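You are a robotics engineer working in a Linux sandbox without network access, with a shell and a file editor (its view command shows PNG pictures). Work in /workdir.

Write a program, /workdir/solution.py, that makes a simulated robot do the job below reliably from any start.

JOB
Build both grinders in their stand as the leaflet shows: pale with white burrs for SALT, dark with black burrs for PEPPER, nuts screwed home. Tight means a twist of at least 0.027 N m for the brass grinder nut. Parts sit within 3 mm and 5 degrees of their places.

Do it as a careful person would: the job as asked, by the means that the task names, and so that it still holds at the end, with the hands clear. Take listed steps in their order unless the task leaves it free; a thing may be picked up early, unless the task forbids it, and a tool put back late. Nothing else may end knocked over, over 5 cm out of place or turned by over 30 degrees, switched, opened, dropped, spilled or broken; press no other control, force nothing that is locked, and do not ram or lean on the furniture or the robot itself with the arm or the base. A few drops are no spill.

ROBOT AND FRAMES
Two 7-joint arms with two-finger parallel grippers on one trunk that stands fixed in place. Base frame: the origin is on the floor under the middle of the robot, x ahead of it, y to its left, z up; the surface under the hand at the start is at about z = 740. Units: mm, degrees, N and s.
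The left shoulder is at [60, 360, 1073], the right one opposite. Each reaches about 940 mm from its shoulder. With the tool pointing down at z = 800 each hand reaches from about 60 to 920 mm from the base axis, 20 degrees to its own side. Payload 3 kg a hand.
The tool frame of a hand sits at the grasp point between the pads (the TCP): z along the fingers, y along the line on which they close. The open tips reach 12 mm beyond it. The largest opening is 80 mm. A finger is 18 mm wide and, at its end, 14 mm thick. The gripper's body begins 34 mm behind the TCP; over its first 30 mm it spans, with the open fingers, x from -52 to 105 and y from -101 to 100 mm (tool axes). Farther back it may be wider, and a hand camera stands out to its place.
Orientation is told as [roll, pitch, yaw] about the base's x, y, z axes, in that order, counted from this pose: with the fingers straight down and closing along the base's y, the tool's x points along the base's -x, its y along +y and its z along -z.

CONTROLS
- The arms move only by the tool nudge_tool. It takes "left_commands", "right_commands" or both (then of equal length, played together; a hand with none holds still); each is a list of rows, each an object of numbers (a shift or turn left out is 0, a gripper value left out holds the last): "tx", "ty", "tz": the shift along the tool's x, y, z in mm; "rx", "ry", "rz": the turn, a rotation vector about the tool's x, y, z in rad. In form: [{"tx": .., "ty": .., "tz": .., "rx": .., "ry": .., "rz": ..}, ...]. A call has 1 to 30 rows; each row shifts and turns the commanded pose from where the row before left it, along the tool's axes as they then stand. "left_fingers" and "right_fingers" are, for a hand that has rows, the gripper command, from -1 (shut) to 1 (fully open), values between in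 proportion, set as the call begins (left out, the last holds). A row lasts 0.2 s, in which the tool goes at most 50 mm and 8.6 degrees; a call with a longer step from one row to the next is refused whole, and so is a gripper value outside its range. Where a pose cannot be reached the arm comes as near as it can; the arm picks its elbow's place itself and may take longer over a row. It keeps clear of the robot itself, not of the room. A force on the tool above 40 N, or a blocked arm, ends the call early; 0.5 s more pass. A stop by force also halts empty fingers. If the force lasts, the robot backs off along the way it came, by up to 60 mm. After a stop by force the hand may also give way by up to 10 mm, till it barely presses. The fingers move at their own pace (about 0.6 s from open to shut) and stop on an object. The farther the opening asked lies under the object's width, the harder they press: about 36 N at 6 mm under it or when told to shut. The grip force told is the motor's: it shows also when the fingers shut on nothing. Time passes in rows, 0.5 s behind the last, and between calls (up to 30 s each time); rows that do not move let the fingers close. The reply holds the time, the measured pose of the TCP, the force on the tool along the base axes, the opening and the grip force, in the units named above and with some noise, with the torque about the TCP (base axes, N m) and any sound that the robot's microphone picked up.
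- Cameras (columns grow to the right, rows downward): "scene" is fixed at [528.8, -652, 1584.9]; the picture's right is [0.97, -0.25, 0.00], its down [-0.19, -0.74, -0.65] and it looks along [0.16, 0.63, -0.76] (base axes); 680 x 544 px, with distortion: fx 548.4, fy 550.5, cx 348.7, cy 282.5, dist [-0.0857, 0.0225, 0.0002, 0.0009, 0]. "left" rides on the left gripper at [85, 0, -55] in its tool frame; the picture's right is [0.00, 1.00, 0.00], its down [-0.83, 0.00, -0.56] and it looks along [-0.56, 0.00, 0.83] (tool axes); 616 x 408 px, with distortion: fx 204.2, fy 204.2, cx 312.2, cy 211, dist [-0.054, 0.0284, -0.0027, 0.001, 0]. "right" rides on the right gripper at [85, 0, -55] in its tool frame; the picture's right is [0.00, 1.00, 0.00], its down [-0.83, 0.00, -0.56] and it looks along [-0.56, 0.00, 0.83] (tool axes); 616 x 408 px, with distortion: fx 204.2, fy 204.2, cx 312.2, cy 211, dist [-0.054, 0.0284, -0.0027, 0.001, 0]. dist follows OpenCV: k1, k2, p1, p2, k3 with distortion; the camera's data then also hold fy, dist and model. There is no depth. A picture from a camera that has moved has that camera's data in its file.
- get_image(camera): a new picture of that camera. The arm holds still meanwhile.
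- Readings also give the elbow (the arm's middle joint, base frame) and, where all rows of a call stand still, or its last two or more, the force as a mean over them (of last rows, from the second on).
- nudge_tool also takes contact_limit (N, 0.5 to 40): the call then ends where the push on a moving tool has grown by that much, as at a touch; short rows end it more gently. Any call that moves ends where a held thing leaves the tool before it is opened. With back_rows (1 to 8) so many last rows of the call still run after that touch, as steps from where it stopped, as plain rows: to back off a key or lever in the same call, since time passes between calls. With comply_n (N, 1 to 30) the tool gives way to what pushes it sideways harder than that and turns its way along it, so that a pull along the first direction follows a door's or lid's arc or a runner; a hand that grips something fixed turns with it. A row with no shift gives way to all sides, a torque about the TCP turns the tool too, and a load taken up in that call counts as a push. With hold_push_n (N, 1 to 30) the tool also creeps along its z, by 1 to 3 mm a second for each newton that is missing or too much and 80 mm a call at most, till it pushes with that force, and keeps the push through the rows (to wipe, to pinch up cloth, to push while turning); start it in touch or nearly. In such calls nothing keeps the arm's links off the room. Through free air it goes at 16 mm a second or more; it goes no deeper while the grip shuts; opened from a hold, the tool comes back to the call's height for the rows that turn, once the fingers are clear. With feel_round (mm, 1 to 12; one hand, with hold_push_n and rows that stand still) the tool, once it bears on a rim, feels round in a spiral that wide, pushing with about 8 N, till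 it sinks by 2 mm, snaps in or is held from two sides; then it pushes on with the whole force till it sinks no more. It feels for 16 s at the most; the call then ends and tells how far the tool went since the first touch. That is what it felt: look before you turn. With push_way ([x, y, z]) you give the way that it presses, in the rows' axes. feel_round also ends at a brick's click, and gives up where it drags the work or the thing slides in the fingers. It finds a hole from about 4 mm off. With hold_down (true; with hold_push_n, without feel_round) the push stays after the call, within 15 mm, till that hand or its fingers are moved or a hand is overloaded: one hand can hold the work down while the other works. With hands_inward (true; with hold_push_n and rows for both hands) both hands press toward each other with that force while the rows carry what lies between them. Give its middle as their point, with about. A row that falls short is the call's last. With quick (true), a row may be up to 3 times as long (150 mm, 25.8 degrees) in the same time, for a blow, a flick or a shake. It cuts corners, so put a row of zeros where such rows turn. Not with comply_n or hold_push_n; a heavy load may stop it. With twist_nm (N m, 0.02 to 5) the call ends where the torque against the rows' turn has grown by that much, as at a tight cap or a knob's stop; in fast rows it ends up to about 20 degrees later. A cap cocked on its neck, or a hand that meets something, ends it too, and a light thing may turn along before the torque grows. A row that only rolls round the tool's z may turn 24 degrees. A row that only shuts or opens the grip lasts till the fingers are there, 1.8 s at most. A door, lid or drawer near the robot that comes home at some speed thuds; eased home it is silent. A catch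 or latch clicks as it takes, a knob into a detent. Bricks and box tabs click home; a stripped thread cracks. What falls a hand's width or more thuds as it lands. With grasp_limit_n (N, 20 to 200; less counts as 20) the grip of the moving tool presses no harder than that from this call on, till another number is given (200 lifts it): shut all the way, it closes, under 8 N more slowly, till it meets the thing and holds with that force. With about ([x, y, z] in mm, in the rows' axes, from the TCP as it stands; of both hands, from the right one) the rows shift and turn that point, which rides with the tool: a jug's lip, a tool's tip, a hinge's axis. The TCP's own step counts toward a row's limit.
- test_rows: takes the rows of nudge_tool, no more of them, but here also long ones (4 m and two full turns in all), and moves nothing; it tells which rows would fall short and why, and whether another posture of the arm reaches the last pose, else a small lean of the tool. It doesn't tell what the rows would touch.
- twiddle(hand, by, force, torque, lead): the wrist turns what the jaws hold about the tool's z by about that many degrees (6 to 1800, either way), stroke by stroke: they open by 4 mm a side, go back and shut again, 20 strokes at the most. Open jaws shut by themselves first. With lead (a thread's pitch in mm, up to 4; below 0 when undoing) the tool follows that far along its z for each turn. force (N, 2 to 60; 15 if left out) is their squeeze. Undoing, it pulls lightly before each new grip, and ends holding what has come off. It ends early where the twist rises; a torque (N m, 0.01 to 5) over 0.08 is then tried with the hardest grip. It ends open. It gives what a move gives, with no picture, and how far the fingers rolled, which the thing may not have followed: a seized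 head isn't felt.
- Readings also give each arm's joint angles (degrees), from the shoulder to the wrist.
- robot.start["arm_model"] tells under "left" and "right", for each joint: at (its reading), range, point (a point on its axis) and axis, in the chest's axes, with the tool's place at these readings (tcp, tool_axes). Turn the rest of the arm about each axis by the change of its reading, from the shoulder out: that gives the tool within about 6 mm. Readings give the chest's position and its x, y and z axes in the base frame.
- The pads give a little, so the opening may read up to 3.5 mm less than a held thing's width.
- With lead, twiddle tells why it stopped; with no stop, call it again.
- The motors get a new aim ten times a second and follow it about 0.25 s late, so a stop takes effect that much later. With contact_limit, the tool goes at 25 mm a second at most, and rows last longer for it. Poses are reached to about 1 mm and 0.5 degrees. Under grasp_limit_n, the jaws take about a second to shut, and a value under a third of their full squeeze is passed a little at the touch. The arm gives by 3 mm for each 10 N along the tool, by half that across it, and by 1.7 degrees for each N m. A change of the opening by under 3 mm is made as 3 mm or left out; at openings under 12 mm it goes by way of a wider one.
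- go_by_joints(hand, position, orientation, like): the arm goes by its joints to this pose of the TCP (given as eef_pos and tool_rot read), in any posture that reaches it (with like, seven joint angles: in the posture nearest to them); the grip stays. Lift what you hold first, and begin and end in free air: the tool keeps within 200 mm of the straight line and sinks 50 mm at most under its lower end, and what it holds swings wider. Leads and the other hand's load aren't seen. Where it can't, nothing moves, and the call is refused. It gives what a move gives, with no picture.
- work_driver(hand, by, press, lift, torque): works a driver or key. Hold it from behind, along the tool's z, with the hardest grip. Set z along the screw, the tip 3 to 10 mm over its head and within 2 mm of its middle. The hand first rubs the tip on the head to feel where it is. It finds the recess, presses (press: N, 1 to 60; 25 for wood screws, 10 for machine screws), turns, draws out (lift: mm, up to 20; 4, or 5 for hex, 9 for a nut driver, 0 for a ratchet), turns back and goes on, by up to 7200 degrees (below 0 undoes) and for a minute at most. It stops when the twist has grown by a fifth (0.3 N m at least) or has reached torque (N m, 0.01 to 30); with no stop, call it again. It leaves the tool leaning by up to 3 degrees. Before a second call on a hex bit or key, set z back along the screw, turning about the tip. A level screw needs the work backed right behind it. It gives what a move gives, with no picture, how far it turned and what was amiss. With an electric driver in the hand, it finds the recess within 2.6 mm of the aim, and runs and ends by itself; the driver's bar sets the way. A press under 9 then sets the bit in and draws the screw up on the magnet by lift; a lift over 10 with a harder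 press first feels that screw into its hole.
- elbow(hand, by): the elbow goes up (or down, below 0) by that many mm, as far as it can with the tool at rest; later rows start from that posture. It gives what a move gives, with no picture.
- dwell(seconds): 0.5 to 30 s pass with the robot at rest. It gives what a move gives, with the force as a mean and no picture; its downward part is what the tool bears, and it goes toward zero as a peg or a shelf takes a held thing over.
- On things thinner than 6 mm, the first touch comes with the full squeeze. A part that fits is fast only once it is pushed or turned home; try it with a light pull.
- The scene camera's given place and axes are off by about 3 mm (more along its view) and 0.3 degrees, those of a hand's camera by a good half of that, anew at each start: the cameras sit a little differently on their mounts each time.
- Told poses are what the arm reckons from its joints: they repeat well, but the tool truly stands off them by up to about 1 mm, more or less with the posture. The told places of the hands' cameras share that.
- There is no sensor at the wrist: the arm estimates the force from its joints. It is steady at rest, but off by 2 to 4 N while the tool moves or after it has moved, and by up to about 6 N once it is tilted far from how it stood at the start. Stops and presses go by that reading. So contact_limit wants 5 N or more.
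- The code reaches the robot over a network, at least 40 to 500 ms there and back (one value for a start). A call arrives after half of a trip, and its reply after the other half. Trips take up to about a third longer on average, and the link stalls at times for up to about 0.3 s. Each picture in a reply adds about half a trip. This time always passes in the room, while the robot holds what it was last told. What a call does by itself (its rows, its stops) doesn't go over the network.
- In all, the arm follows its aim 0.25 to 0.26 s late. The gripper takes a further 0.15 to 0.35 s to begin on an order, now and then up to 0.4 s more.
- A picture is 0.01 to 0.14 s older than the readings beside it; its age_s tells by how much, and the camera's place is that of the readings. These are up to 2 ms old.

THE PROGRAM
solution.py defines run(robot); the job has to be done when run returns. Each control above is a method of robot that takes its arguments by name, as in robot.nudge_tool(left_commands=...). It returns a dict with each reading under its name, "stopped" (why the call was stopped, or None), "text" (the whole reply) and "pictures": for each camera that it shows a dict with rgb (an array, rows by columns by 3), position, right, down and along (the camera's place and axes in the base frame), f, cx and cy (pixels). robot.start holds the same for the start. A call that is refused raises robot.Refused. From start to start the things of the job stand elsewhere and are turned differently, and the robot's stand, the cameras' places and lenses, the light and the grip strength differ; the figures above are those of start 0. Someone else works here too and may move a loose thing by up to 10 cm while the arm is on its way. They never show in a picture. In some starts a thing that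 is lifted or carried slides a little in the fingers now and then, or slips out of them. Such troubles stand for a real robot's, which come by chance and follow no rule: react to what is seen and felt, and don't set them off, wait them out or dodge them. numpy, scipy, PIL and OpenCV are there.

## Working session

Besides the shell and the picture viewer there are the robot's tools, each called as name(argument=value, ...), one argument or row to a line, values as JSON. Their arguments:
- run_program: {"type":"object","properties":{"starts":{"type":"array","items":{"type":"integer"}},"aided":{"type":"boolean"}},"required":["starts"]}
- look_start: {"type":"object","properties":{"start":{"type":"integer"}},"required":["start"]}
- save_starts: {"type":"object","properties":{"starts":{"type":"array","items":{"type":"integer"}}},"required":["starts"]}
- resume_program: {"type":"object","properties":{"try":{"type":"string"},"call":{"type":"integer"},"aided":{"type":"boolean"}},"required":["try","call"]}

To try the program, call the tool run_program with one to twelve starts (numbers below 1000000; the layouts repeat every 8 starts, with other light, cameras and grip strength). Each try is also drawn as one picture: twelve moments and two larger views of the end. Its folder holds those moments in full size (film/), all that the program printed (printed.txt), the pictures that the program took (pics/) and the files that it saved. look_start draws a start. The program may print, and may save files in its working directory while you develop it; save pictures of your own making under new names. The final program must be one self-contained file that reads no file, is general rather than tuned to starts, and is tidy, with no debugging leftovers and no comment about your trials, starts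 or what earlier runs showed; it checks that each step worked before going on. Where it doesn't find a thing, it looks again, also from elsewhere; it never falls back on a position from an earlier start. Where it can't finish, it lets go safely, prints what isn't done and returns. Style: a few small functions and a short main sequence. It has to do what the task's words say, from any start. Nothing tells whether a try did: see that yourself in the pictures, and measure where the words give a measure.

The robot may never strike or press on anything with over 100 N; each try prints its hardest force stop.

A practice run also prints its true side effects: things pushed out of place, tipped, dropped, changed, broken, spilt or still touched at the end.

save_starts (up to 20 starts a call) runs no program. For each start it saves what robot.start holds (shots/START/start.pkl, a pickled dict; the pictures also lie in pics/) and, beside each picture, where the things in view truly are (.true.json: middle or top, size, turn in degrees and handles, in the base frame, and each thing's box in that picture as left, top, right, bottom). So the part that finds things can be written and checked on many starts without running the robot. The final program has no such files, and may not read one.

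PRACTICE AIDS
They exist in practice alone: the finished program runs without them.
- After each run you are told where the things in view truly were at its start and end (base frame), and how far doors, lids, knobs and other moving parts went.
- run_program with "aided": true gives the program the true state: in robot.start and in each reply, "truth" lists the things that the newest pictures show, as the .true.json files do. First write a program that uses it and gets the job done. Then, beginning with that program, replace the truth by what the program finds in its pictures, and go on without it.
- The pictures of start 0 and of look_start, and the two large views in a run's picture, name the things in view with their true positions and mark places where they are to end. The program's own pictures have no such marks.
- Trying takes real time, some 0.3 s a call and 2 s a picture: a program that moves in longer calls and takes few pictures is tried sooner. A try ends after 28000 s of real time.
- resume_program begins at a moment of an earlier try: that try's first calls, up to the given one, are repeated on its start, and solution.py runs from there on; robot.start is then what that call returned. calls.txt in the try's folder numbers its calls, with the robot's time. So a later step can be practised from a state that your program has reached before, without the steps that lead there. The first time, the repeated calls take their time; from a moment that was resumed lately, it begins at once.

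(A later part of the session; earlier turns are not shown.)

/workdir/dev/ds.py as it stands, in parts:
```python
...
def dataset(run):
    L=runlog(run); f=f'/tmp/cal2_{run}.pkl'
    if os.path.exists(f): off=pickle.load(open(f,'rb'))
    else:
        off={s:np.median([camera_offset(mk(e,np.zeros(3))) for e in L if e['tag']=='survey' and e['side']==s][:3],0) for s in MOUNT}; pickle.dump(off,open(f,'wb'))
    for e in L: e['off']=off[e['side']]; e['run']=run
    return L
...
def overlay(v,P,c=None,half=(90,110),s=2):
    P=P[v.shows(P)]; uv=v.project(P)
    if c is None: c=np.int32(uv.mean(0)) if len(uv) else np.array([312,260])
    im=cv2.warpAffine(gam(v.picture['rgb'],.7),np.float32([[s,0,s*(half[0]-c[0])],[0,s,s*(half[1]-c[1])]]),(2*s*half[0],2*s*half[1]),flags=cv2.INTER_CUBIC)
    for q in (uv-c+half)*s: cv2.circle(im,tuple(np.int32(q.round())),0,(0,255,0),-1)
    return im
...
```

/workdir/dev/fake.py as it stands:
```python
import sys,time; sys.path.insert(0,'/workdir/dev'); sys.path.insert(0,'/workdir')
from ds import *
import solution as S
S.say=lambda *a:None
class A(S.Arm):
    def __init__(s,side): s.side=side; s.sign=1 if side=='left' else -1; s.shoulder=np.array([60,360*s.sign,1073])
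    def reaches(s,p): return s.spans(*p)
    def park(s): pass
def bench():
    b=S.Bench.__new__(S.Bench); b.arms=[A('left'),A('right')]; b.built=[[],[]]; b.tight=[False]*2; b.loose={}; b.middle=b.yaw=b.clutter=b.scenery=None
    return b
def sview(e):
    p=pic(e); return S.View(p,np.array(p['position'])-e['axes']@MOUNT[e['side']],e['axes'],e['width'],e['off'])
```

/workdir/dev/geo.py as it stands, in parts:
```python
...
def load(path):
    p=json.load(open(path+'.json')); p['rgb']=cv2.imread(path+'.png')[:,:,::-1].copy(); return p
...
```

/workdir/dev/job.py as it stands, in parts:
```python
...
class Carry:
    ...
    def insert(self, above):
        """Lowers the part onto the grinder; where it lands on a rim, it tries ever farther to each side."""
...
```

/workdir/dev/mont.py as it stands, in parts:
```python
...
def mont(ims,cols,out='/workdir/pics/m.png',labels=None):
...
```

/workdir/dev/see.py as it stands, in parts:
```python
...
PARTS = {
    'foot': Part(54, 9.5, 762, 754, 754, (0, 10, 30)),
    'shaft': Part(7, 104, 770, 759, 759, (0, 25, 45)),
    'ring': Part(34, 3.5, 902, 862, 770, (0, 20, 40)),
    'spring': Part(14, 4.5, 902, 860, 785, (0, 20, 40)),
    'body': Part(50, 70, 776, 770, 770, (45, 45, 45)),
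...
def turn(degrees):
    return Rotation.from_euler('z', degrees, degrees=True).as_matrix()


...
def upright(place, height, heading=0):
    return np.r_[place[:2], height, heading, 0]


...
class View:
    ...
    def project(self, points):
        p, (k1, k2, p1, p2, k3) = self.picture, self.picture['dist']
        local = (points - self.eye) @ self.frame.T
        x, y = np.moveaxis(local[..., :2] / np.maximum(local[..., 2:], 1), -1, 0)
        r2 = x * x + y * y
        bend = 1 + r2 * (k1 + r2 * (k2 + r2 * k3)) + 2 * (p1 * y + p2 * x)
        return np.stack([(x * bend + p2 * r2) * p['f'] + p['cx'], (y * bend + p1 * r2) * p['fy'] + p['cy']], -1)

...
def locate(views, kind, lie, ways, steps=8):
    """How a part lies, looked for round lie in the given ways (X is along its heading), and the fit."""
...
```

run_program(
  starts=[16,17,18,19,20,21,22,23],
  aided=true,
)

```text
start 16: the program ran to its end; ended at 549 s after 281 calls; force stops 0; side effects: none; picture: runs/028_start16/film.png
truly, at the start (base frame, mm): grinder stand middle [774.0, -31.0, 751.0], turned -74.0 degrees; grinder foot middle [640.0, 118.0, 751.0], turned -84.0 degrees; white burr shaft middle [861.0, -310.0, 818.0], turned -86.0 degrees; white burr ring middle [654.0, 252.0, 749.0], turned -58.0 degrees; grinder spring middle [829.0, 127.0, 751.0], turned -107.0 degrees; pale grinder body middle [895.0, 302.0, 785.0], turned -94.0 degrees; pale grinder crown middle [784.0, 278.0, 759.0], turned -73.0 degrees; grinder foot middle [646.0, -42.0, 751.0], turned -58.0 degrees; black burr shaft middle [856.0, -240.0, 818.0], turned -86.0 degrees; black burr ring middle [632.0, -233.0, 749.0], turned -67.0 degrees; grinder spring middle [809.0, -176.0, 751.0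], turned -97.0 degrees; dark grinder body middle [813.0, 193.0, 785.0], turned -80.0 degrees; dark grinder crown middle [707.0, -288.0, 759.0], turned -72.0 degrees; brass grinder nut middle [886.0, 370.0, 748.0], turned -130.0 degrees; brass grinder nut middle [752.0, -381.0, 748.0], turned -68.0 degrees; drying rack arm middle [761.0, 528.0, 760.0], turned -90.0 degrees
truly, at the end (base frame, mm): grinder stand middle [774.0, -31.0, 751.0], turned -74.0 degrees; grinder foot middle [760.0, 17.0, 765.0], turned -99.0 degrees; white burr shaft middle [861.0, -310.0, 818.0], turned -86.0 degrees; white burr ring middle [654.0, 252.0, 749.0], turned -58.0 degrees; grinder spring middle [829.0, 127.0, 751.0], turned -107.0 degrees; pale grinder body middle [895.0, 302.0, 785.0], turned -94.0 degrees; pale grinder crown middle [784.0, 278.0, 759.0], turned -73.0 degrees; grinder foot middle [788.0, -78.0, 765.0], turned -64.0 degrees; black burr shaft middle [856.0, -240.0, 818.0], turned -86.0 degrees; black burr ring middle [632.0, -233.0, 749.0], turned -67.0 degrees; grinder spring middle [809.0, -176.0, 751.0], turned -97.0 degrees; dark grinder body middle [813.0, 193.0, 785.0], turned -80.0 degrees; dark grinder crown middle [707.0, -288.0, 759.0], turned -72.0 degrees; brass grinder nut middle [886.0, 370.0, 748.0], turned -130.0 degrees; brass grinder nut middle [752.0, -381.0, 748.0], turned -68.0 degrees; drying rack arm middle [761.0, 528.0, 760.0], turned -90.0 degrees
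truly, parts that move: pizza box lid flap turns from 90 (shut) to 0 (open) degrees: 0 at the start, 0 to 0 on the way, 0 at the end
The foot for SALT: a part has been moved
The foot for SALT: test drop
The foot for SALT: the left hand does not get to [661.  66. 789.]
DEAD foot 0 the left hand does not get to [661.  67. 789.]
The foot for PEPPER: the right hand does not get to [ 684. -117.  789.]
DEAD foot 1 the right hand does not get to [ 685. -117.  789.]
SALT: foot not fitted, shaft not fitted, ring not fitted, spring not fitted, body not fitted, crown not fitted, nut not fitted, nut not tight
PEPPER: foot not fitted, shaft not fitted, ring not fitted, spring not fitted, body not fitted, crown not fitted, nut not fitted, nut not tight

start 17: the program ran to its end; ended at 652 s after 371 calls; force stops 0; side effects: none; picture: runs/028_start17/film.png
truly, at the start (base frame, mm): grinder stand middle [758.0, -1.0, 751.0], turned -119.0 degrees; grinder foot middle [665.0, 177.0, 751.0], turned -83.0 degrees; white burr shaft middle [856.0, -281.0, 818.0], turned -94.0 degrees; white burr ring middle [681.0, 270.0, 749.0], turned -91.0 degrees; grinder spring middle [813.0, 178.0, 751.0], turned -104.0 degrees; pale grinder body middle [902.0, 324.0, 785.0], turned -79.0 degrees; pale grinder crown middle [746.0, 245.0, 759.0], turned -105.0 degrees; grinder foot middle [626.0, -187.0, 751.0], turned -103.0 degrees; black burr shaft middle [861.0, -211.0, 818.0], turned -94.0 degrees; black burr ring middle [693.0, -197.0, 749.0], turned -88.0 degrees; grinder spring middle [775.0, -186.0, 751.0], turned -58.0 degrees; dark grinder body middle [880.0, 205.0, 785.0], turned -113.0 degrees; dark grinder crown middle [725.0, -281.0, 759.0],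 turned -54.0 degrees; brass grinder nut middle [634.0, 282.0, 748.0], turned -66.0 degrees; brass grinder nut middle [675.0, -379.0, 748.0], turned -61.0 degrees; shaft block middle [859.0, -246.0, 749.0], turned -94.0 degrees
truly, at the end (base frame, mm): grinder stand middle [758.0, -1.0, 751.0], turned -119.0 degrees; grinder foot middle [783.0, 43.0, 765.0], turned -96.0 degrees; white burr shaft middle [856.0, -281.0, 818.0], turned -94.0 degrees; white burr ring middle [681.0, 270.0, 749.0], turned -91.0 degrees; grinder spring middle [813.0, 178.0, 751.0], turned -104.0 degrees; pale grinder body middle [902.0, 324.0, 785.0], turned -79.0 degrees; pale grinder crown middle [746.0, 245.0, 759.0], turned -105.0 degrees; grinder foot middle [735.0, -45.0, 765.0], turned -95.0 degrees; black burr shaft middle [861.0, -211.0, 818.0], turned -94.0 degrees; black burr ring middle [693.0, -197.0, 749.0], turned -88.0 degrees; grinder spring middle [775.0, -186.0, 751.0], turned -58.0 degrees; dark grinder body middle [880.0, 205.0, 785.0], turned -113.0 degrees; dark grinder crown middle [725.0, -281.0, 759.0], turned -54.0 degrees; brass grinder nut middle [634.0, 282.0, 748.0], turned -66.0 degrees; brass grinder nut middle [675.0, -379.0, 748.0], turned -61.0 degrees; drying rack arm middle [761.0, 528.0, 760.0], turned -90.0 degrees
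truly, parts that move: pizza box lid flap turns from 90 (shut) to 0 (open) degrees: 0 at the start, 0 to 0 on the way, 0 at the end
The foot for SALT: test drop
The foot for SALT: it slipped out of the left hand
The foot for SALT: it slipped out of the left hand
The foot for SALT: the left hand does not get to [682.  88. 789.]
DEAD foot 0 the left hand does not get to [683.  88. 789.]
The foot for PEPPER: the right hand does not get to [635. -92. 806.]
DEAD foot 1 the right hand does not get to [636. -91. 806.]
SALT: foot not fitted, shaft not fitted, ring not fitted, spring not fitted, body not fitted, crown not fitted, nut not fitted, nut not tight
PEPPER: foot not fitted, shaft not fitted, ring not fitted, spring not fitted, body not fitted, crown not fitted, nut not fitted, nut not tight

start 18: the program ran to its end; ended at 683 s after 410 calls; force stops 0; side effects: none; picture: runs/028_start18/film.png
truly, at the start (base frame, mm): grinder stand middle [770.0, -1.0, 751.0], turned -118.0 degrees; grinder foot middle [627.0, 104.0, 751.0], turned -116.0 degrees; white burr shaft middle [852.0, -321.0, 818.0], turned -96.0 degrees; white burr ring middle [672.0, 284.0, 749.0], turned -64.0 degrees; grinder spring middle [806.0, 140.0, 751.0], turned -116.0 degrees; pale grinder body middle [916.0, 318.0, 785.0], turned -74.0 degrees; pale grinder crown middle [747.0, 248.0, 759.0], turned -95.0 degrees; grinder foot middle [641.0, -180.0, 751.0], turned -54.0 degrees; black burr shaft middle [860.0, -251.0, 818.0], turned -96.0 degrees; black burr ring middle [715.0, -317.0, 749.0], turned -88.0 degrees; grinder spring middle [774.0, -176.0, 751.0], turned -123.0 degrees; dark grinder body middle [882.0, 238.0, 785.0], turned -97.0 degrees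; dark grinder crown middle [751.0, -239.0, 759.0], turned -77.0 degrees; brass grinder nut middle [684.0, 372.0, 748.0], turned -53.0 degrees; brass grinder nut middle [627.0, -342.0, 748.0], turned -121.0 degrees; drying rack arm middle [761.0, 528.0, 760.0], turned -90.0 degrees
truly, at the end (base frame, mm): grinder stand middle [839.0, 0.0, 751.0], turned -110.0 degrees; grinder foot middle [857.0, 46.0, 765.0], turned -113.0 degrees; white burr shaft middle [852.0, -321.0, 818.0], turned -96.0 degrees; white burr ring middle [672.0, 284.0, 749.0], turned -64.0 degrees; grinder spring middle [806.0, 140.0, 751.0], turned -116.0 degrees; pale grinder body middle [916.0, 318.0, 785.0], turned -74.0 degrees; pale grinder crown middle [747.0, 248.0, 759.0], turned -95.0 degrees; grinder foot middle [822.0, -47.0, 765.0], turned -50.0 degrees; black burr shaft middle [823.0, -47.0, 830.0], turned -67.0 degrees; black burr ring middle [822.0, -47.0, 779.0], turned -69.0 degrees; grinder spring middle [822.0, -47.0, 796.0], turned -44.0 degrees; dark grinder body middle [882.0, 238.0, 785.0], turned -97.0 degrees; dark grinder crown middle [751.0, -239.0, 759.0], turned -77.0 degrees; brass grinder nut middle [684.0, 372.0, 748.0], turned -53.0 degrees; brass grinder nut middle [627.0, -342.0, 748.0], turned -121.0 degrees; drying rack arm middle [761.0, 528.0, 760.0], turned -90.0 degrees
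truly, parts that move: pizza box lid flap turns from 90 (shut) to 0 (open) degrees: 0 at the start, 0 to 0 on the way, 0 at the end
The foot for SALT: test drop
The foot for SALT: it slipped out of the left hand
The foot for SALT: the left hand does not get to [754.  87. 806.]
DEAD foot 0 the left hand does not get to [754.  86. 806.]
The ring for PEPPER: test drop
SALT: foot not fitted, shaft not fitted, ring not fitted, spring not fitted, body not fitted, crown not fitted, nut not fitted, nut not tight
PEPPER: body not fitted, crown not fitted, nut not fitted, nut not tight

start 19: the program ran to its end; ended at 482 s after 275 calls; force stops 0; side effects: none; picture: runs/028_start19/film.png
truly, at the start (base frame, mm): grinder stand middle [751.0, -5.0, 751.0], turned -72.0 degrees; grinder foot middle [624.0, 141.0, 751.0], turned -111.0 degrees; white burr shaft middle [899.0, -243.0, 818.0], turned -93.0 degrees; white burr ring middle [716.0, 292.0, 749.0], turned -110.0 degrees; grinder spring middle [682.0, 160.0, 751.0], turned -93.0 degrees; pale grinder body middle [941.0, 270.0, 785.0], turned -58.0 degrees; pale grinder crown middle [844.0, 216.0, 759.0], turned -83.0 degrees; grinder foot middle [628.0, -90.0, 751.0], turned -111.0 degrees; black burr shaft middle [903.0, -173.0, 818.0], turned -93.0 degrees; black burr ring middle [696.0, -254.0, 749.0], turned -89.0 degrees; grinder spring middle [719.0, -210.0, 751.0], turned -71.0 degrees; dark grinder body middle [892.0, 137.0, 785.0], turned -107.0 degrees; dark grinder crown middle [801.0, -259.0, 759.0], turned -85.0 degrees; brass grinder nut middle [686.0, 368.0, 748.0], turned -111.0 degrees; brass grinder nut middle [737.0, -390.0, 748.0], turned -79.0 degrees; drying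 rack arm middle [761.0, 528.0, 760.0], turned -90.0 degrees
truly, at the end (base frame, mm): grinder stand middle [752.0, -5.0, 751.0], turned -72.0 degrees; grinder foot middle [737.0, 42.0, 765.0], turned -114.0 degrees; white burr shaft middle [899.0, -243.0, 818.0], turned -93.0 degrees; white burr ring middle [716.0, 292.0, 749.0], turned -110.0 degrees; grinder spring middle [682.0, 160.0, 751.0], turned -93.0 degrees; pale grinder body middle [941.0, 270.0, 785.0], turned -58.0 degrees; pale grinder crown middle [844.0, 216.0, 759.0], turned -83.0 degrees; grinder foot middle [766.0, -52.0, 765.0], turned -112.0 degrees; black burr shaft middle [903.0, -173.0, 818.0], turned -93.0 degrees; black burr ring middle [696.0, -254.0, 749.0], turned -89.0 degrees; grinder spring middle [719.0, -210.0, 751.0], turned -71.0 degrees; dark grinder body middle [892.0, 137.0, 785.0], turned -107.0 degrees; dark grinder crown middle [801.0, -259.0, 759.0], turned -85.0 degrees; brass grinder nut middle [686.0, 368.0, 748.0], turned -111.0 degrees; brass grinder nut middle [737.0, -390.0, 748.0], turned -79.0 degrees; drying rack arm middle [761.0, 528.0, 760.0], turned -90.0 degrees
truly, parts that move: pizza box lid flap turns from 90 (shut) to 0 (open) degrees: 0 at the start, 0 to 0 on the way, 0 at the end
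The foot for SALT: test drop
The foot for SALT: the left hand does not get to [636.  89. 806.]
DEAD foot 0 the left hand does not get to [636.  90. 806.]
The foot for PEPPER: the right hand does not get to [666. -96. 789.]
DEAD foot 1 the right hand does not get to [665. -96. 789.]
SALT: foot not fitted, shaft not fitted, ring not fitted, spring not fitted, body not fitted, crown not fitted, nut not fitted, nut not tight
PEPPER: foot not fitted, shaft not fitted, ring not fitted, spring not fitted, body not fitted, crown not fitted, nut not fitted, nut not tight

start 20: the program ran to its end; ended at 523 s after 351 calls; force stops 0; side effects: none; picture: runs/028_start20/film.png
truly, at the start (base frame, mm): grinder stand middle [796.0, -44.0, 751.0], turned -113.0 degrees; grinder foot middle [697.0, 143.0, 751.0], turned -89.0 degrees; white burr shaft middle [864.0, -289.0, 818.0], turned -91.0 degrees; white burr ring middle [633.0, 185.0, 749.0], turned -94.0 degrees; grinder spring middle [670.0, 88.0, 751.0], turned -66.0 degrees; pale grinder body middle [945.0, 263.0, 785.0], turned -91.0 degrees; pale grinder crown middle [748.0, 289.0, 759.0], turned -101.0 degrees; grinder foot middle [654.0, -128.0, 751.0], turned -99.0 degrees; black burr shaft middle [865.0, -219.0, 818.0], turned -91.0 degrees; black burr ring middle [643.0, -224.0, 749.0], turned -97.0 degrees; grinder spring middle [684.0, -192.0, 751.0], turned -88.0 degrees; dark grinder body middle [855.0, 249.0, 785.0], turned -78.0 degrees; dark grinder crown middle [742.0, -258.0, 759.0], turned -68.0 degrees; brass grinder nut middle [792.0, 399.0, 748.0], turned -122.0 degrees; brass grinder nut middle [640.0, -280.0, 748.0], turned -94.0 degrees
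truly, at the end (base frame, mm): grinder stand middle [796.0, -44.0, 751.0], turned -113.0 degrees; grinder foot middle [815.0, 3.0, 765.0], turned -128.0 degrees; white burr shaft middle [815.0, 3.0, 830.0], turned -64.0 degrees; white burr ring middle [814.0, 3.0, 779.0], turned -102.0 degrees; grinder spring middle [815.0, 3.0, 796.0], turned -62.0 degrees; pale grinder body middle [945.0, 263.0, 785.0], turned -91.0 degrees; pale grinder crown middle [748.0, 289.0, 759.0], turned -101.0 degrees; grinder foot middle [776.0, -89.0, 765.0], turned -69.0 degrees; black burr shaft middle [865.0, -219.0, 818.0], turned -91.0 degrees; black burr ring middle [643.0, -224.0, 749.0], turned -97.0 degrees; grinder spring middle [684.0, -192.0, 751.0], turned -88.0 degrees; dark grinder body middle [855.0, 249.0, 785.0], turned -78.0 degrees; dark grinder crown middle [742.0, -258.0, 759.0], turned -68.0 degrees; brass grinder nut middle [792.0, 399.0, 748.0], turned -122.0 degrees; brass grinder nut middle [640.0, -280.0, 748.0], turned -94.0 degrees; drying rack arm middle [761.0, 528.0, 760.0], turned -90.0 degrees
truly, parts that move: pizza box lid flap turns from 90 (shut) to 0 (open) degrees: 0 at the start, 0 to 0 on the way, 0 at the end
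The foot for PEPPER: test drop
The foot for PEPPER: the right hand does not get to [ 673. -128.  806.]
DEAD foot 1 the right hand does not get to [ 673. -127.  806.]
The ring for SALT: test drop
SALT: body not fitted, crown not fitted, nut not fitted, nut not tight
PEPPER: foot not fitted, shaft not fitted, ring not fitted, spring not fitted, body not fitted, crown not fitted, nut not fitted, nut not tight

start 21: the program ran to its end; ended at 309 s after 182 calls; force stops 0; side effects: none; picture: runs/028_start21/film.png
truly, at the start (base frame, mm): grinder stand middle [751.0, -7.0, 751.0], turned -69.0 degrees; grinder foot middle [638.0, 165.0, 751.0], turned -82.0 degrees; white burr shaft middle [882.0, -197.0, 818.0], turned -94.0 degrees; white burr ring middle [620.0, 236.0, 749.0], turned -115.0 degrees; grinder spring middle [793.0, 160.0, 751.0], turned -57.0 degrees; pale grinder body middle [861.0, 341.0, 785.0], turned -113.0 degrees; pale grinder crown middle [763.0, 289.0, 759.0], turned -73.0 degrees; grinder foot middle [624.0, -183.0, 751.0], turned -105.0 degrees; black burr shaft middle [887.0, -127.0, 818.0], turned -94.0 degrees; black burr ring middle [800.0, -182.0, 749.0], turned -104.0 degrees; grinder spring middle [718.0, -186.0, 751.0], turned -82.0 degrees; dark grinder body middle [859.0, 238.0, 785.0], turned -100.0 degrees; dark grinder crown middle [762.0, -290.0, 759.0], turned -97.0 degrees; brass grinder nut middle [725.0, 222.0, 748.0], turned -81.0 degrees; brass grinder nut middle [799.0, -387.0, 748.0], turned -89.0 degrees; drying rack arm middle [761.0, 528.0, 760.0], turned -90.0 degrees
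truly, at the end (base frame, mm): grinder stand middle [751.0, -7.0, 751.0], turned -69.0 degrees; grinder foot middle [734.0, 38.0, 765.0], turned -80.0 degrees; white burr shaft middle [882.0, -197.0, 818.0], turned -94.0 degrees; white burr ring middle [620.0, 236.0, 749.0], turned -115.0 degrees; grinder spring middle [793.0, 160.0, 751.0], turned -57.0 degrees; pale grinder body middle [861.0, 341.0, 785.0], turned -113.0 degrees; pale grinder crown middle [763.0, 289.0, 759.0], turned -73.0 degrees; grinder foot middle [770.0, -54.0, 765.0], turned -99.0 degrees; black burr shaft middle [887.0, -127.0, 818.0], turned -94.0 degrees; black burr ring middle [800.0, -182.0, 749.0], turned -104.0 degrees; grinder spring middle [718.0, -186.0, 751.0], turned -82.0 degrees; dark grinder body middle [859.0, 238.0, 785.0], turned -100.0 degrees; dark grinder crown middle [762.0, -290.0, 759.0], turned -97.0 degrees; brass grinder nut middle [725.0, 222.0, 748.0], turned -81.0 degrees; brass grinder nut middle [799.0, -387.0, 748.0], turned -89.0 degrees; drying rack arm middle [761.0, 528.0, 760.0], turned -90.0 degrees
truly, parts that move: pizza box lid flap turns from 90 (shut) to 0 (open) degrees: 0 at the start, 0 to 0 on the way, 0 at the end
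The foot for SALT: the left hand does not get to [634.  86. 806.]
DEAD foot 0 the left hand does not get to [634.  87. 806.]
The foot for PEPPER: the right hand does not get to [668. -97. 789.]
DEAD foot 1 the right hand does not get to [668. -97. 789.]
SALT: foot not fitted, shaft not fitted, ring not fitted, spring not fitted, body not fitted, crown not fitted, nut not fitted, nut not tight
PEPPER: foot not fitted, shaft not fitted, ring not fitted, spring not fitted, body not fitted, crown not fitted, nut not fitted, nut not tight

start 22: the program ran to its end; ended at 893 s after 458 calls; force stops 0; side effects: none; picture: runs/028_start22/film.png
truly, at the start (base frame, mm): grinder stand middle [800.0, -47.0, 751.0], turned -96.0 degrees; grinder foot middle [682.0, 97.0, 751.0], turned -61.0 degrees; white burr shaft middle [898.0, -236.0, 818.0], turned -91.0 degrees; white burr ring middle [621.0, 222.0, 749.0], turned -87.0 degrees; grinder spring middle [776.0, 208.0, 751.0], turned -70.0 degrees; pale grinder body middle [887.0, 310.0, 785.0], turned -85.0 degrees; pale grinder crown middle [694.0, 192.0, 759.0], turned -97.0 degrees; grinder foot middle [651.0, -44.0, 751.0], turned -122.0 degrees; black burr shaft middle [899.0, -166.0, 818.0], turned -91.0 degrees; black burr ring middle [600.0, -201.0, 749.0], turned -93.0 degrees; grinder spring middle [730.0, -221.0, 751.0], turned -98.0 degrees; dark grinder body middle [837.0, 167.0, 785.0], turned -104.0 degrees; dark grinder crown middle [684.0, -278.0, 759.0], turned -105.0 degrees; brass grinder nut middle [643.0, 359.0, 748.0], turned -91.0 degrees; brass grinder nut middle [787.0, -398.0, 748.0], turned -126.0 degrees; drying rack arm middle [761.0, 528.0, 760.0], turned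 -90.0 degrees
truly, at the end (base frame, mm): grinder stand middle [800.0, -47.0, 751.0], turned -96.0 degrees; grinder foot middle [805.0, 3.0, 765.0], turned -114.0 degrees; white burr shaft middle [804.0, 3.0, 830.0], turned -65.0 degrees; white burr ring middle [805.0, 3.0, 779.0], turned -101.0 degrees; grinder spring middle [804.0, 3.0, 796.0], turned -103.0 degrees; pale grinder body middle [887.0, 310.0, 785.0], turned -85.0 degrees; pale grinder crown middle [694.0, 192.0, 759.0], turned -97.0 degrees; grinder foot middle [795.0, -96.0, 765.0], turned -129.0 degrees; black burr shaft middle [796.0, -96.0, 830.0], turned -71.0 degrees; black burr ring middle [796.0, -96.0, 779.0], turned -69.0 degrees; grinder spring middle [795.0, -97.0, 796.0], turned -91.0 degrees; dark grinder body middle [837.0, 167.0, 785.0], turned -104.0 degrees; dark grinder crown middle [684.0, -278.0, 759.0], turned -105.0 degrees; brass grinder nut middle [643.0, 359.0, 748.0], turned -91.0 degrees; brass grinder nut middle [787.0, -398.0, 748.0], turned -126.0 degrees; drying rack arm middle [761.0, 528.0, 760.0], turned -90.0 degrees
truly, parts that move: pizza box lid flap turns from 90 (shut) to 0 (open) degrees: 0 at the start, 0 to 0 on the way, 0 at the end
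The shaft for PEPPER: test drop
The ring for SALT: test drop
The spring for PEPPER: test drop
SALT: body not fitted, crown not fitted, nut not fitted, nut not tight
PEPPER: body not fitted, crown not fitted, nut not fitted, nut not tight

start 23: the program ran to its end; ended at 859 s after 559 calls; force stops 0; side effects: none; picture: runs/028_start23/film.png
truly, at the start (base frame, mm): grinder stand middle [790.0, -44.0, 751.0], turned -77.0 degrees; grinder foot middle [630.0, 120.0, 751.0], turned -88.0 degrees; white burr shaft middle [889.0, -323.0, 818.0], turned -72.0 degrees; white burr ring middle [690.0, 238.0, 749.0], turned -98.0 degrees; grinder spring middle [818.0, 222.0, 751.0], turned -63.0 degrees; pale grinder body middle [854.0, 316.0, 785.0], turned -95.0 degrees; pale grinder crown middle [772.0, 286.0, 759.0], turned -116.0 degrees; grinder foot middle [641.0, -142.0, 751.0], turned -78.0 degrees; black burr shaft middle [867.0, -257.0, 818.0], turned -72.0 degrees; black burr ring middle [684.0, -215.0, 749.0], turned -123.0 degrees; grinder spring middle [800.0, -206.0, 751.0], turned -69.0 degrees; dark grinder body middle [890.0, 216.0, 785.0], turned -102.0 degrees; dark grinder crown middle [778.0, -263.0, 759.0], turned -84.0 degrees; brass grinder nut middle [660.0, 312.0, 748.0], turned -126.0 degrees; brass grinder nut middle [625.0, -257.0, 748.0], turned -96.0 degrees; shaft block middle [878.0, -290.0, 749.0], turned -72.0 degrees
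truly, at the end (base frame, mm): grinder stand middle [790.0, -44.0, 751.0], turned -77.0 degrees; grinder foot middle [779.0, 4.0, 765.0], turned -92.0 degrees; white burr shaft middle [779.0, 4.0, 830.0], turned -6.0 degrees; white burr ring middle [778.0, 4.0, 779.0], turned -114.0 degrees; grinder spring middle [779.0, 4.0, 796.0], turned -126.0 degrees; pale grinder body middle [854.0, 316.0, 785.0], turned -95.0 degrees; pale grinder crown middle [772.0, 286.0, 759.0], turned -116.0 degrees; grinder foot middle [802.0, -94.0, 765.0], turned -46.0 degrees; black burr shaft middle [801.0, -94.0, 830.0], turned -59.0 degrees; black burr ring middle [801.0, -94.0, 779.0], turned -102.0 degrees; grinder spring middle [802.0, -95.0, 796.0], turned 82.0 degrees; dark grinder body middle [890.0, 216.0, 785.0], turned -102.0 degrees; dark grinder crown middle [778.0, -263.0, 759.0], turned -84.0 degrees; brass grinder nut middle [660.0, 312.0, 748.0], turned -126.0 degrees; brass grinder nut middle [625.0, -257.0, 748.0], turned -96.0 degrees; drying rack arm middle [761.0, 528.0, 760.0], turned -90.0 degrees
truly, parts that move: pizza box lid flap turns from 90 (shut) to 0 (open) degrees: 0 at the start, 0 to 0 on the way, 0 at the end
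The foot for SALT: the left hand does not get to [680.  54. 789.]
The shaft for PEPPER: test drop
The ring for SALT: test drop
The ring for PEPPER: a part has been moved
The spring for PEPPER: test drop
SALT: body not fitted, crown not fitted, nut not fitted, nut not tight
PEPPER: body not fitted, crown not fitted, nut not fitted, nut not tight
```

```bash
cd /workdir && for k in 16 17 18 22 23; do echo "== $k"; grep -E '!!|INSPECT|SURVEY|PLAN|check' runs/028_start$k/dev.txt | cut -c1-200 | head -40; done
```

```text
== 16
48 SURVEY stand [773.5 -29.8 740. ] -74.0 0.54 max err 1.6 clutter 651
56 PLAN ('foot', 0) left [640.3 118.1 762.9 -22.6  10. ] [759.7  18.2 776.9 -26.   10. ]  [  0.    0.  -22.9] 10
62    low q 0.07 w 70.0 err [25.3 71.6  0. ] t0 !! OFF
62 !! TROUBLE a part has been moved
163    INSPECT ('foot', 0) [612.9  43.6 751. ] [0. 0.] q 0.50 views 6 err [-0.1 -0.4  0. ] true tilt 0
163 SURVEY stand [773.5 -29.8 740. ] -73.9 0.54 max err 1.6 clutter 641
163 PLAN ('foot', 0) left [612.9  43.6 762.9  -9.8  10. ] [759.7  18.2 776.9 -26.   10. ]  [  0.    0.  -22.9] 10
191 !! TEST DROP ('foot', 0) 104
195      !! sound heard: thud
196 !! TROUBLE test drop
295    INSPECT ('foot', 0) [613.   43.1 751. ] [0. 0.] q 0.49 views 6 err [0.  0.1 0. ] true tilt 0
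295 SURVEY stand [773.5 -29.8 740. ] -73.9 0.55 max err 1.6 clutter 641
295 PLAN ('foot', 0) left [613.   43.1 762.9  -9.8  10. ] [759.6  18.3 776.9 -26.   10. ]  [  0.    0.  -22.9] 10
351 !! TROUBLE the left hand does not get to [661.  66. 789.]
392 SURVEY stand [773.6 -29.3 740. ] -74.1 0.47 max err 1.6 clutter 645 !! MISSING ('foot', 0)
420 !! DEAD foot 0 the left hand does not get to [661.  67. 789.]
426 PLAN ('foot', 1) right [645.2 -41.8 762.9  28.5  10. ] [787.3 -77.3 776.9  21.2  10. ]  [  0.    0.  -22.9] 10
472 !! TROUBLE the right hand does not get to [ 684. -117.  789.]
519 SURVEY stand [773.8 -29.3 740. ] -73.9 0.42 max err 1.6 clutter 646 !! MISSING ('foot', 1)
544 !! DEAD foot 1 the right hand does not get to [ 685. -117.  789.]
== 17
42 SURVEY stand [759.3   0.3 740. ] -118.7 0.59 max err 2.2 clutter 629
50 PLAN ('foot', 0) left [665.3 178.9 762.9 -16.7  10. ] [783.3  44.2 776.9 -23.6  10. ]  [  0.    0.  -22.9] 10
68 !! TEST DROP ('foot', 0) 55
73 !! TROUBLE test drop
164    INSPECT ('foot', 0) [665.1 177.  751. ] [0. 0.] q 0.49 views 6 err [-0.9  1.   0. ] true tilt 0
164 SURVEY stand [759.4   0.2 740. ] -118.6 0.58 max err 2.2 clutter 628
164 PLAN ('foot', 0) left [665.1 177.  762.9 -16.8  10. ] [783.3  44.1 776.9 -23.6  10. ]  [  0.    0.  -22.9] 10
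192      !! stop nudge_tool stopped in row 3 (left hand): the held thing left the tool; the commanded pose is now the measured one
192 !! TROUBLE it slipped out of the left hand
282    INSPECT ('foot', 0) [666.5 177.8 751. ] [0. 0.] q 0.49 views 6 err [-0.5  0.8  0. ] true tilt 0
282 SURVEY stand [759.2   0.4 740. ] -118.7 0.58 max err 2.2 clutter 630
282 PLAN ('foot', 0) left [666.5 177.8 762.9 -16.7  10. ] [783.2  44.2 776.9 -23.6  10. ]  [  0.    0.  -22.9] 10
310      !! stop nudge_tool stopped in row 4 (left hand): the held thing left the tool; the commanded pose is now the measured one
310 !! TROUBLE it slipped out of the left hand
400    INSPECT ('foot', 0) [664.8 175.4 751. ] [0. 0.] q 0.48 views 6 err [-0.2  0.4  0. ] true tilt 0
400 SURVEY stand [759.4   0.3 740. ] -118.6 0.58 max err 2.2 clutter 628
400 PLAN ('foot', 0) left [664.8 175.4 762.9 -17.   10. ] [783.4  44.2 776.9 -23.6  10. ]  [  0.    0.  -22.9] 10
453 !! TROUBLE the left hand does not get to [682.  88. 789.]
490 SURVEY stand [759.2   0.1 740. ] -118.8 0.49 max err 2.2 clutter 631 !! MISSING ('foot', 0)
518 !! DEAD foot 0 the left hand does not get to [683.  88. 789.]
524 PLAN ('foot', 1) right [ 626.2 -186.9  762.9   17.    10. ] [735.1 -43.7 776.9  25.1  10. ]  [  0.    0.  -22.9] 10
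580 !! TROUBLE the right hand does not get to [635. -92. 806.]
622 SURVEY stand [759.3  -0.1 740. ] -118.6 0.43 max err 2.2 clutter 632 !! MISSING ('foot', 1)
646 !! DEAD foot 1 the right hand does not get to [636. -91. 806.]
== 18
42 SURVEY stand [769.1  -1.9 740. ] -117.7 0.61 max err 1.6 clutter 553
50 PLAN ('foot', 0) left [626.2 103.2 762.9 -24.4  10. ] [792.4  42.4 776.9 -23.4  10. ]  [  0.    0.  -22.9] 10
66 !! TEST DROP ('foot', 0) 102
70      !! sound heard: thud
71 !! TROUBLE test drop
160    INSPECT ('foot', 0) [625.7 100.  751. ] [0. 0.] q 0.51 views 6 err [-0.3  0.   0. ] true tilt 0
160 SURVEY stand [769.1  -1.9 740. ] -117.8 0.61 max err 1.6 clutter 554
160 PLAN ('foot', 0) left [625.7 100.  762.9 -24.7  10. ] [792.4  42.4 776.9 -23.4  10. ]  [  0.    0.  -22.9] 10
189      !! stop nudge_tool stopped in row 6 (left hand): the held thing left the tool; the commanded pose is now the measured one
189 !! TROUBLE it slipped out of the left hand
277    INSPECT ('foot', 0) [634.5  82.9 751. ] [0. 0.] q 0.50 views 6 err [-0.5  0.9  0. ] true tilt 0
277 SURVEY stand [838.6  -1.3 740. ] -110.2 0.61 max err 1.6 clutter 556
277 PLAN ('foot', 0) left [634.5  82.9 764.2 -25.7  25. ] [855.8  45.6 778.2 -21.6  25. ]  [  0.    0.  -24.2] 25
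327 !! TROUBLE the left hand does not get to [754.  87. 806.]
362 SURVEY stand [838.8  -1.3 740. ] -110.3 0.54 max err 1.6 clutter 553 !! MISSING ('foot', 0)
388 !! DEAD foot 0 the left hand does not get to [754.  86. 806.]
393 PLAN ('foot', 1) right [ 640.8 -180.3  762.9   17.2   10. ] [821.4 -48.2 776.9  22.3  10. ]  [  0.    0.  -22.9] 10
435    check q 0.50 w 80.0 err [ 0.3  0.5 -0.9] t0
437 PLAN ('shaft', 1) right [ 859.9 -251.6  865.7  -22.3   25. ] [821.4 -47.6 877.7  22.3  25. ]  [   0.     0.  -118.7] 25
479    check q 0.43 w 79.8 err [-0.2  0.  -3. ] t0
482 PLAN ('ring', 1) right [ 716.  -318.3  757.9   13.6   20. ] [822.4 -48.  879.9  22.3  20. ]  [  0.    0.  -17.9] 20
497 !! TEST DROP ('ring', 1) 81
501 !! TROUBLE test drop
580    INSPECT ('ring', 1) [ 715.  -319.3  749. ] [0. 0.] q 0.44 views 6 err [-0.  -0.3  0. ] true tilt 0
580 SURVEY stand [839.1  -0.8 740. ] -109.9 0.46 max err 1.5 clutter 573
580 PLAN ('ring', 1) right [ 715.  -319.3  757.9    3.6   20. ] [822.1 -47.8 879.9  22.3  20. ]  [  0.    0.  -17.9] 20
629    check q 0.50 w 80.0 err [-0.5 -0.3  1.2] t0
632 PLAN ('spring', 1) right [ 774.2 -177.5  757.9  -75.7   10. ] [822.5 -47.7 877.9  22.3  10. ]  [  0.    0.  -17.9] 10
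675    check q 0.45 w 79.6 err [ 2.6  0.5 -2.5] t0
== 22
50 SURVEY stand [800.9 -46.1 740. ] -95.8 0.63 max err 2.1 clutter 592
58 PLAN ('foot', 0) left [682.4  98.2 763.4  27.2  15. ] [806.    3.6 777.4 -25.5  15. ]  [  0.    0.  -23.4] 15
114    check q 0.52 w 80.0 err [ 0.4  1.5 -0.9] t0
117 PLAN ('foot', 1) left [651.4 -42.1 764.4 -34.2  30. ] [795.  -96.  778.4 -41.8  30. ]  [  0.    0.  -24.4] 30
164    check q 0.53 w 80.0 err [ 1.2  0.3 -1.3] t0
173 PLAN ('shaft', 0) right [ 898.2 -235.4  865.7   18.5   25. ] [806.    3.7 877.7  26.   25. ]  [   0.     0.  -118.7] 25
224    check q 0.49 w 80.0 err [-0.3  0.3 -2.5] t0
227 PLAN ('shaft', 1) right [ 898.9 -165.8  865.7   13.    25. ] [795.5 -95.1 877.7  19.8  25. ]  [   0.     0.  -118.7] 25
244 !! TEST DROP ('shaft', 1) 93
249 !! TROUBLE test drop
297 SURVEY stand [800.5 -45.7 740. ] -95.4 0.52 max err 2.1 clutter 603
297 PLAN ('shaft', 1) right [ 900.1 -167.8  865.7   12.9   25. ] [795.8 -95.4 877.7  19.8  25. ]  [   0.     0.  -118.7] 25
378    check q 0.40 w 80.0 err [-2.1 -0.7 -0.7] t0
387 PLAN ('ring', 0) left [621.7 223.3 757.9 -13.7  20. ] [804.9   3.8 879.9 -25.6  20. ]  [  0.    0.  -17.9] 20
404 !! TEST DROP ('ring', 0) 74
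409 !! TROUBLE test drop
509    INSPECT ('ring', 0) [622.  224.7 749. ] [0. 0.] q 0.66 views 6 err [-0.   1.7  0. ] true tilt 0
509 SURVEY stand [800.1 -45.9 740. ] -95.6 0.49 max err 2.1 clutter 621
509 PLAN ('ring', 0) left [622.  224.7 757.9 -13.5  20. ] [805.    3.9 879.9 -25.5  20. ]  [  0.    0.  -17.9] 20
568    check q 0.59 w 80.0 err [0.7 0.8 0.5] t0
577 PLAN ('ring', 1) right [ 600.6 -199.7  756.9   -3.5   10. ] [795.3 -95.3 878.9  19.8  10. ]  [  0.    0.  -16.9] 10
620      !! sound heard: thud
628    check q 0.50 w 80.0 err [-2.  -0.2  1.6] t0
637 PLAN ('spring', 0) left [776.9 209.9 757.9   8.2  10. ] [804.8   3.7 877.9 -25.6  10. ]  [  0.    0.  -17.9] 10
690    check q 0.44 w 80.0 err [ 3.   0.5 -2.2] t0
699 PLAN ('spring', 1) right [ 730.9 -220.   756.5   11.8    0. ] [795.6 -95.6 876.5  19.8   0. ]  [  0.    0.  -16.5] 0
717 !! TEST DROP ('spring', 1) 107
721      !! sound heard: thud
722 !! TROUBLE test drop
829    INSPECT ('spring', 1) [ 730.8 -219.5  751. ] [0. 0.] q 0.53 views 6 err [-0.2  0.5  0. ] true tilt 0
829 SURVEY stand [800.4 -45.7 740. ] -95.3 0.49 max err 1.5 clutter 623
829 PLAN ('spring', 1) right [ 730.8 -219.5  756.5   11.8    0. ] [795.7 -95.5 876.5  19.8   0. ]  [  0.    0.  -16.5] 0
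884    check q 0.41 w 79.7 err [-1.5 -0.2  1.8] t0
== 23
38 SURVEY stand [789.8 -44.3 740. ] -77.2 0.62 max err 1.3 clutter 590
45 PLAN ('foot', 0) left [629.4 121.2 762.9 -22.8  10. ] [778.7   4.5 776.9 -26.3  10. ]  [  0.    0.  -22.9] 10
85 !! TROUBLE the left hand does not get to [680.  54. 789.]
117 SURVEY stand [789.8 -44.5 740. ] -77.2 0.54 max err 1.1 clutter 590 !! MISSING ('foot', 0)
144    check q 0.49 w 80.0 err [-0.2 -0.1 -1.3] t0
151 PLAN ('foot', 1) right [ 640.6 -141.7  762.9    0.6   10. ] [800.9 -93.3 776.9  29.8  10. ]  [  0.    0.  -22.9] 10
194    check q 0.54 w 79.9 err [ 0.2  0.7 -2. ] t0
197 PLAN ('shaft', 0) right [ 889.  -323.5  865.7  -37.5   25. ] [779.5   3.5 877.7  26.8  25. ]  [   0.     0.  -118.7] 25
238    check q 0.50 w 80.0 err [ 0.  -0.7 -2.3] t0
240 PLAN ('shaft', 1) right [ 867.1 -257.   865.7    7.3   25. ] [801.3 -93.3 877.7  29.8  25. ]  [   0.     0.  -118.7] 25
254 !! TEST DROP ('shaft', 1) 123
257      !! sound heard: thud
258 !! TROUBLE test drop
292 SURVEY stand [789.8 -44.7 740. ] -77.1 0.5 max err 1.1 clutter 601
292 PLAN ('shaft', 1) right [ 866.9 -257.1  865.7    7.3   25. ] [801.  -93.4 877.7  29.8  25. ]  [   0.     0.  -118.7] 25
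358    check q 0.43 w 80.0 err [-0.3 -1.  -2.3] t0
365 PLAN ('ring', 0) left [689.8 238.7 757.9 -10.9  20. ] [778.6   3.3 879.9 -26.4  20. ]  [  0.    0.  -17.9] 20
380 !! TEST DROP ('ring', 0) 59
384 !! TROUBLE test drop
463    INSPECT ('ring', 0) [690.1 238.2 749. ] [0. 0.] q 0.66 views 6 err [0.1 0.2 0. ] true tilt 0
463 SURVEY stand [790. -45. 740.] -77.0 0.48 max err 1.1 clutter 620
463 PLAN ('ring', 0) left [690.1 238.2 757.9 -10.9  20. ] [778.8   3.7 879.9 -26.4  20. ]  [  0.    0.  -17.9] 20
503      !! sound heard: thud
510    check q 0.57 w 80.0 err [-2.2  1.4  1.4] t0
517 PLAN ('ring', 1) right [ 683.6 -215.3  757.9   13.1   20. ] [801.4 -92.7 879.9  29.8  20. ]  [  0.    0.  -17.9] 20
522    low q 0.12 w 50.0 err [-21.4  67.1   0. ] t0 !! OFF
522 !! TROUBLE a part has been moved
597    INSPECT ('ring', 1) [ 706.8 -286.2  749. ] [0. 0.] q 0.49 views 6 err [-0.2 -1.2  0. ] true tilt 0
597 SURVEY stand [790. -45. 740.] -77.1 0.47 max err 1.2 clutter 621
597 PLAN ('ring', 1) right [ 706.8 -286.2  757.9    6.5   20. ] [801.2 -93.7 879.9  29.8  20. ]  [  0.    0.  -17.9] 20
646    check q 0.50 w 79.8 err [-1.8 -1.4  1.1] t0
653 PLAN ('spring', 0) left [818.5 222.7 758.9  39.7  20. ] [778.8   3.1 878.9 -26.4  20. ]  [  0.    0.  -18.9] 20
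696    check q 0.45 w 79.9 err [ 3.  -0.3 -3. ] t0 !! OFF
704 PLAN ('spring', 1) right [ 800.1 -206.3  757.9  -88.3   10. ] [801.5 -92.7 877.9  39.8  10. ]  [  0.    0.  -17.9] 10
721 !! TEST DROP ('spring', 1) 88
724 !! TROUBLE test drop
805    INSPECT ('spring', 1) [ 800.2 -206.2  751. ] [0. 0.] q 0.55 views 6 err [ 0.2 -0.2  0. ] true tilt 0
805 SURVEY stand [790.  -45.2 740. ] -77.0 0.48 max err 1.1 clutter 622
805 PLAN ('spring', 1) right [ 800.2 -206.2  757.9  -88.3   10. ] [801.3 -93.9 877.9  39.7  10. ]  [  0.    0.  -17.9] 10
852    check q 0.50 w 79.9 err [ 1.7 -0.3 -2.2] t0
```

```bash
cd /workdir && python - <<'E'
import pickle,numpy as np
L=pickle.load(open('runs/028_start18/log.pkl','rb')); last=None
for e in L:
    s=[t for t in e['truth'] or [] if t['name']=='grinder stand']
    if s and (last is None or np.linalg.norm(np.subtract(s[0]['centre'],last))>1.5): print(e['t'],e['tag'],e['side'],e['pose'].round(),s[0]); 
    if s: last=s[0]['centre']; lt=e['t']
E
sed -n 1,60p runs/028_start18/dev.txt | cut -c1-160
```

```text
12.5 survey left [610. 110. 950.   0.  22.] {'name': 'grinder stand', 'centre': [770.0, -1.0, 751.0], 'size': [210.0, 88.0, 22.0], 'yaw': -118.0, 'tilt': 0, 'foot_top_z': [740.0, 762.0]}
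174.7 low left [624. 100. 782. -25.  10.] {'name': 'grinder stand', 'centre': [839.0, 0.0, 751.0], 'size': [210.0, 88.0, 22.0], 'yaw': -110.0, 'tilt': 0, 'foot_top_z': [740.0, 762.0]}
0 DROPS [('ring', 1), ('foot', 0), ('shaft', 0)]
42 SURVEY stand [769.1  -1.9 740. ] -117.7 0.61 max err 1.6 clutter 553
50 PLAN ('foot', 0) left [626.2 103.2 762.9 -24.4  10. ] [792.4  42.4 776.9 -23.4  10. ]  [  0.    0.  -22.9] 10
53    hover q 0.52 w 70.0 err [-2.  -0.6  0. ] t0
56    low q 0.54 w 70.0 err [-0.4 -0.5  0. ] t0
64    grip 53.2 54 [  0.3   0.  -23.1]
64    gripped q 0.46 w 53.2 err [ 0.2 -0.   0.2] t0
66 !! TEST DROP ('foot', 0) 102
70      !! sound heard: thud
71 !! TROUBLE test drop
160    INSPECT ('foot', 0) [625.7 100.  751. ] [0. 0.] q 0.51 views 6 err [-0.3  0.   0. ] true tilt 0
160 SURVEY stand [769.1  -1.9 740. ] -117.8 0.61 max err 1.6 clutter 554
160 PLAN ('foot', 0) left [625.7 100.  762.9 -24.7  10. ] [792.4  42.4 776.9 -23.4  10. ]  [  0.    0.  -22.9] 10
172    hover q 0.50 w 70.0 err [-1.3 -0.4  0. ] t0
175    low q 0.53 w 70.0 err [ 0.2 -0.5  0. ] t0
185    grip 53.2 54 [  0.5   0.  -23.3]
185    gripped q 0.46 w 53.2 err [ 0.4 -0.6  0.4] t0
189      !! stop nudge_tool stopped in row 6 (left hand): the held thing left the tool; the commanded pose is now the measured one
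189 !! TROUBLE it slipped out of the left hand
277    INSPECT ('foot', 0) [634.5  82.9 751. ] [0. 0.] q 0.50 views 6 err [-0.5  0.9  0. ] true tilt 0
277 SURVEY stand [838.6  -1.3 740. ] -110.2 0.61 max err 1.6 clutter 556
277 PLAN ('foot', 0) left [634.5  82.9 764.2 -25.7  25. ] [855.8  45.6 778.2 -21.6  25. ]  [  0.    0.  -24.2] 25
289    hover q 0.51 w 70.0 err [-1.1  0.6  0. ] t0
292    low q 0.43 w 70.0 err [-0.6  0.6  0. ] t0
300    grip 53.2 54 [  0.1   0.  -23.3]
300    gripped q 0.41 w 53.2 err [ 0.3 -0.1  0.7] t0
307    target q 0.45 w 53.2 err [ 0.4  0.1 -0.1] t0
307      stand [-0.3  0.6] -0.4 0.72
312    entry q 0.44 w 53.2 err [-0.3 -0.9 -0.3] t0
312      stand [0.3 0.4] -0.4 0.61
316      push -0.3 [856.5  46.8 777.  -21.3  24.7] [-1.6 -2.4  6.2]
327 !! TROUBLE the left hand does not get to [754.  87. 806.]
362 SURVEY stand [838.8  -1.3 740. ] -110.3 0.54 max err 1.6 clutter 553 !! MISSING ('foot', 0)
388 !! DEAD foot 0 the left hand does not get to [754.  86. 806.]
393 PLAN ('foot', 1) right [ 640.8 -180.3  762.9   17.2   10. ] [821.4 -48.2 776.9  22.3  10. ]  [  0.    0.  -22.9] 10
396    hover q 0.54 w 70.0 err [-0.9 -0.1  0. ] t0
398    low q 0.50 w 70.0 err [-0.4  0.2  0. ] t0
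408    grip 52.4 54 [  0.1   0.  -23. ]
408    gripped q 0.50 w 52.4 err [-0.3 -0.3 -0.1] t0
415    target q 0.52 w 52.4 err [-0.5 -0.2 -0.6] t0
415      stand [-0.1  0.5] 0.0 0.62
419    entry q 0.51 w 52.4 err [-0.7 -0.  -0.1] t0
419      stand [0.1 0. ] 0.0 0.55
424      push -0.1 [822.7 -47.  776.9  22.4  10.1] [ 0.1  0.7 -1.2]
435    check q 0.50 w 80.0 err [ 0.3  0.5 -0.9] t0
437 PLAN ('shaft', 1) right [ 859.9 -251.6  865.7  -22.3   25. ] [821.4 -47.6 877.7  22.3  25. ]  [   0.     0.  -118.7] 25
440    hover q 0.43 w 22.6 err [ 0.1 -0.4  0. ] t0
442    low q 0.43 w 22.6 err [ 0.  -0.2  0. ] t0
453    grip 6.0 7 [  -1.     0.  -119.1]
453    gripped q 0.45 w 6.0 err [ 0.1 -0.6 -1.3] t0
460    target q 0.52 w 6.0 err [ 0.1 -0.6 -0.8] t1
460      stand [ 1.3 -0.4] -0.4 0.48
460      stack [0.1 0.3] 0.46
464    entry q 0.46 w 6.0 err [ 0.3 -0.5 -0.3] t0
464      stand [-0.2 -0.1] 0.1 0.49
464      stack [-0.1  0. ] 0.46
464      axis-foot [ 0.3 -0. ]
469      push -0.2 [823.5 -47.2 877.9  22.4  25.1] [-1.3  0.8  6.7]
479    check q 0.43 w 79.8 err [-0.2  0.  -3. ] t0
482 PLAN ('ring', 1) right [ 716.  -318.3  757.9   13.6   20. ] [822.4 -48.  879.9  22.3  20. ]  [  0.    0.  -17.9] 20
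```

```bash
cd /workdir && cat > /tmp/t11.py <<'E'
import sys; sys.path.insert(0,'/workdir/dev')
from fake import *
import collections
np.set_printoptions(precision=2)
K=list(S.PARTS); R=collections.defaultdict(list); ims=[]
for run in [d[5:] for d in sorted(glob.glob('runs/%s_start*'%sys.argv[1]))]:
    for e in dataset(run):
        if e['tag']=='check' and e['truth']:
            c=[t for t in e['truth'] if t['name']=='grinder foot']
            tgt=e['pose'][:2]+120*S.turn(e['pose'][3])[:2,0]
            if not c: continue
            t=min(c,key=lambda t:np.linalg.norm(t['centre'][:2]-tgt)); v=sview(e); k=K.index(e['kind'])
            for j,name in ((k,'pos'),(k+1,'neg')):
                if j<7: R[K[j],name].append(S.locate([v],K[j],S.upright(np.array(t['centre']),S.PARTS[K[j]].seat),[2*S.X,2*S.Y,2*S.Z],2)[1])
            if e['kind'] in('shaft','ring','spring') and run[-2:] in('22','23'):
                p=np.r_[t['centre'][:2],790]; uv=np.int32(v.project(p))
                ims.append(np.ascontiguousarray(overlay(v,p[None],uv,half=(45,50),s=3)))
for k in sorted(R): print(k,np.sort(R[k]))
mont(ims,6,'/tmp/m.png')
E
python /tmp/t11.py 028
```

```text
('body', 'neg') [0.21 0.21 0.22 0.25 0.26 0.26]
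('foot', 'pos') [0.49 0.5  0.52 0.53 0.53 0.54]
('ring', 'neg') [0.35 0.35 0.35 0.35 0.42 0.43]
('ring', 'pos') [0.49 0.5  0.5  0.58 0.59 0.59]
('shaft', 'neg') [0.24 0.28 0.3  0.3  0.3  0.32]
('shaft', 'pos') [0.4  0.42 0.44 0.5  0.5  0.5 ]
('spring', 'neg') [0.29 0.3  0.31 0.32 0.33 0.37]
('spring', 'pos') [0.42 0.44 0.45 0.45 0.47 0.5 ]
```

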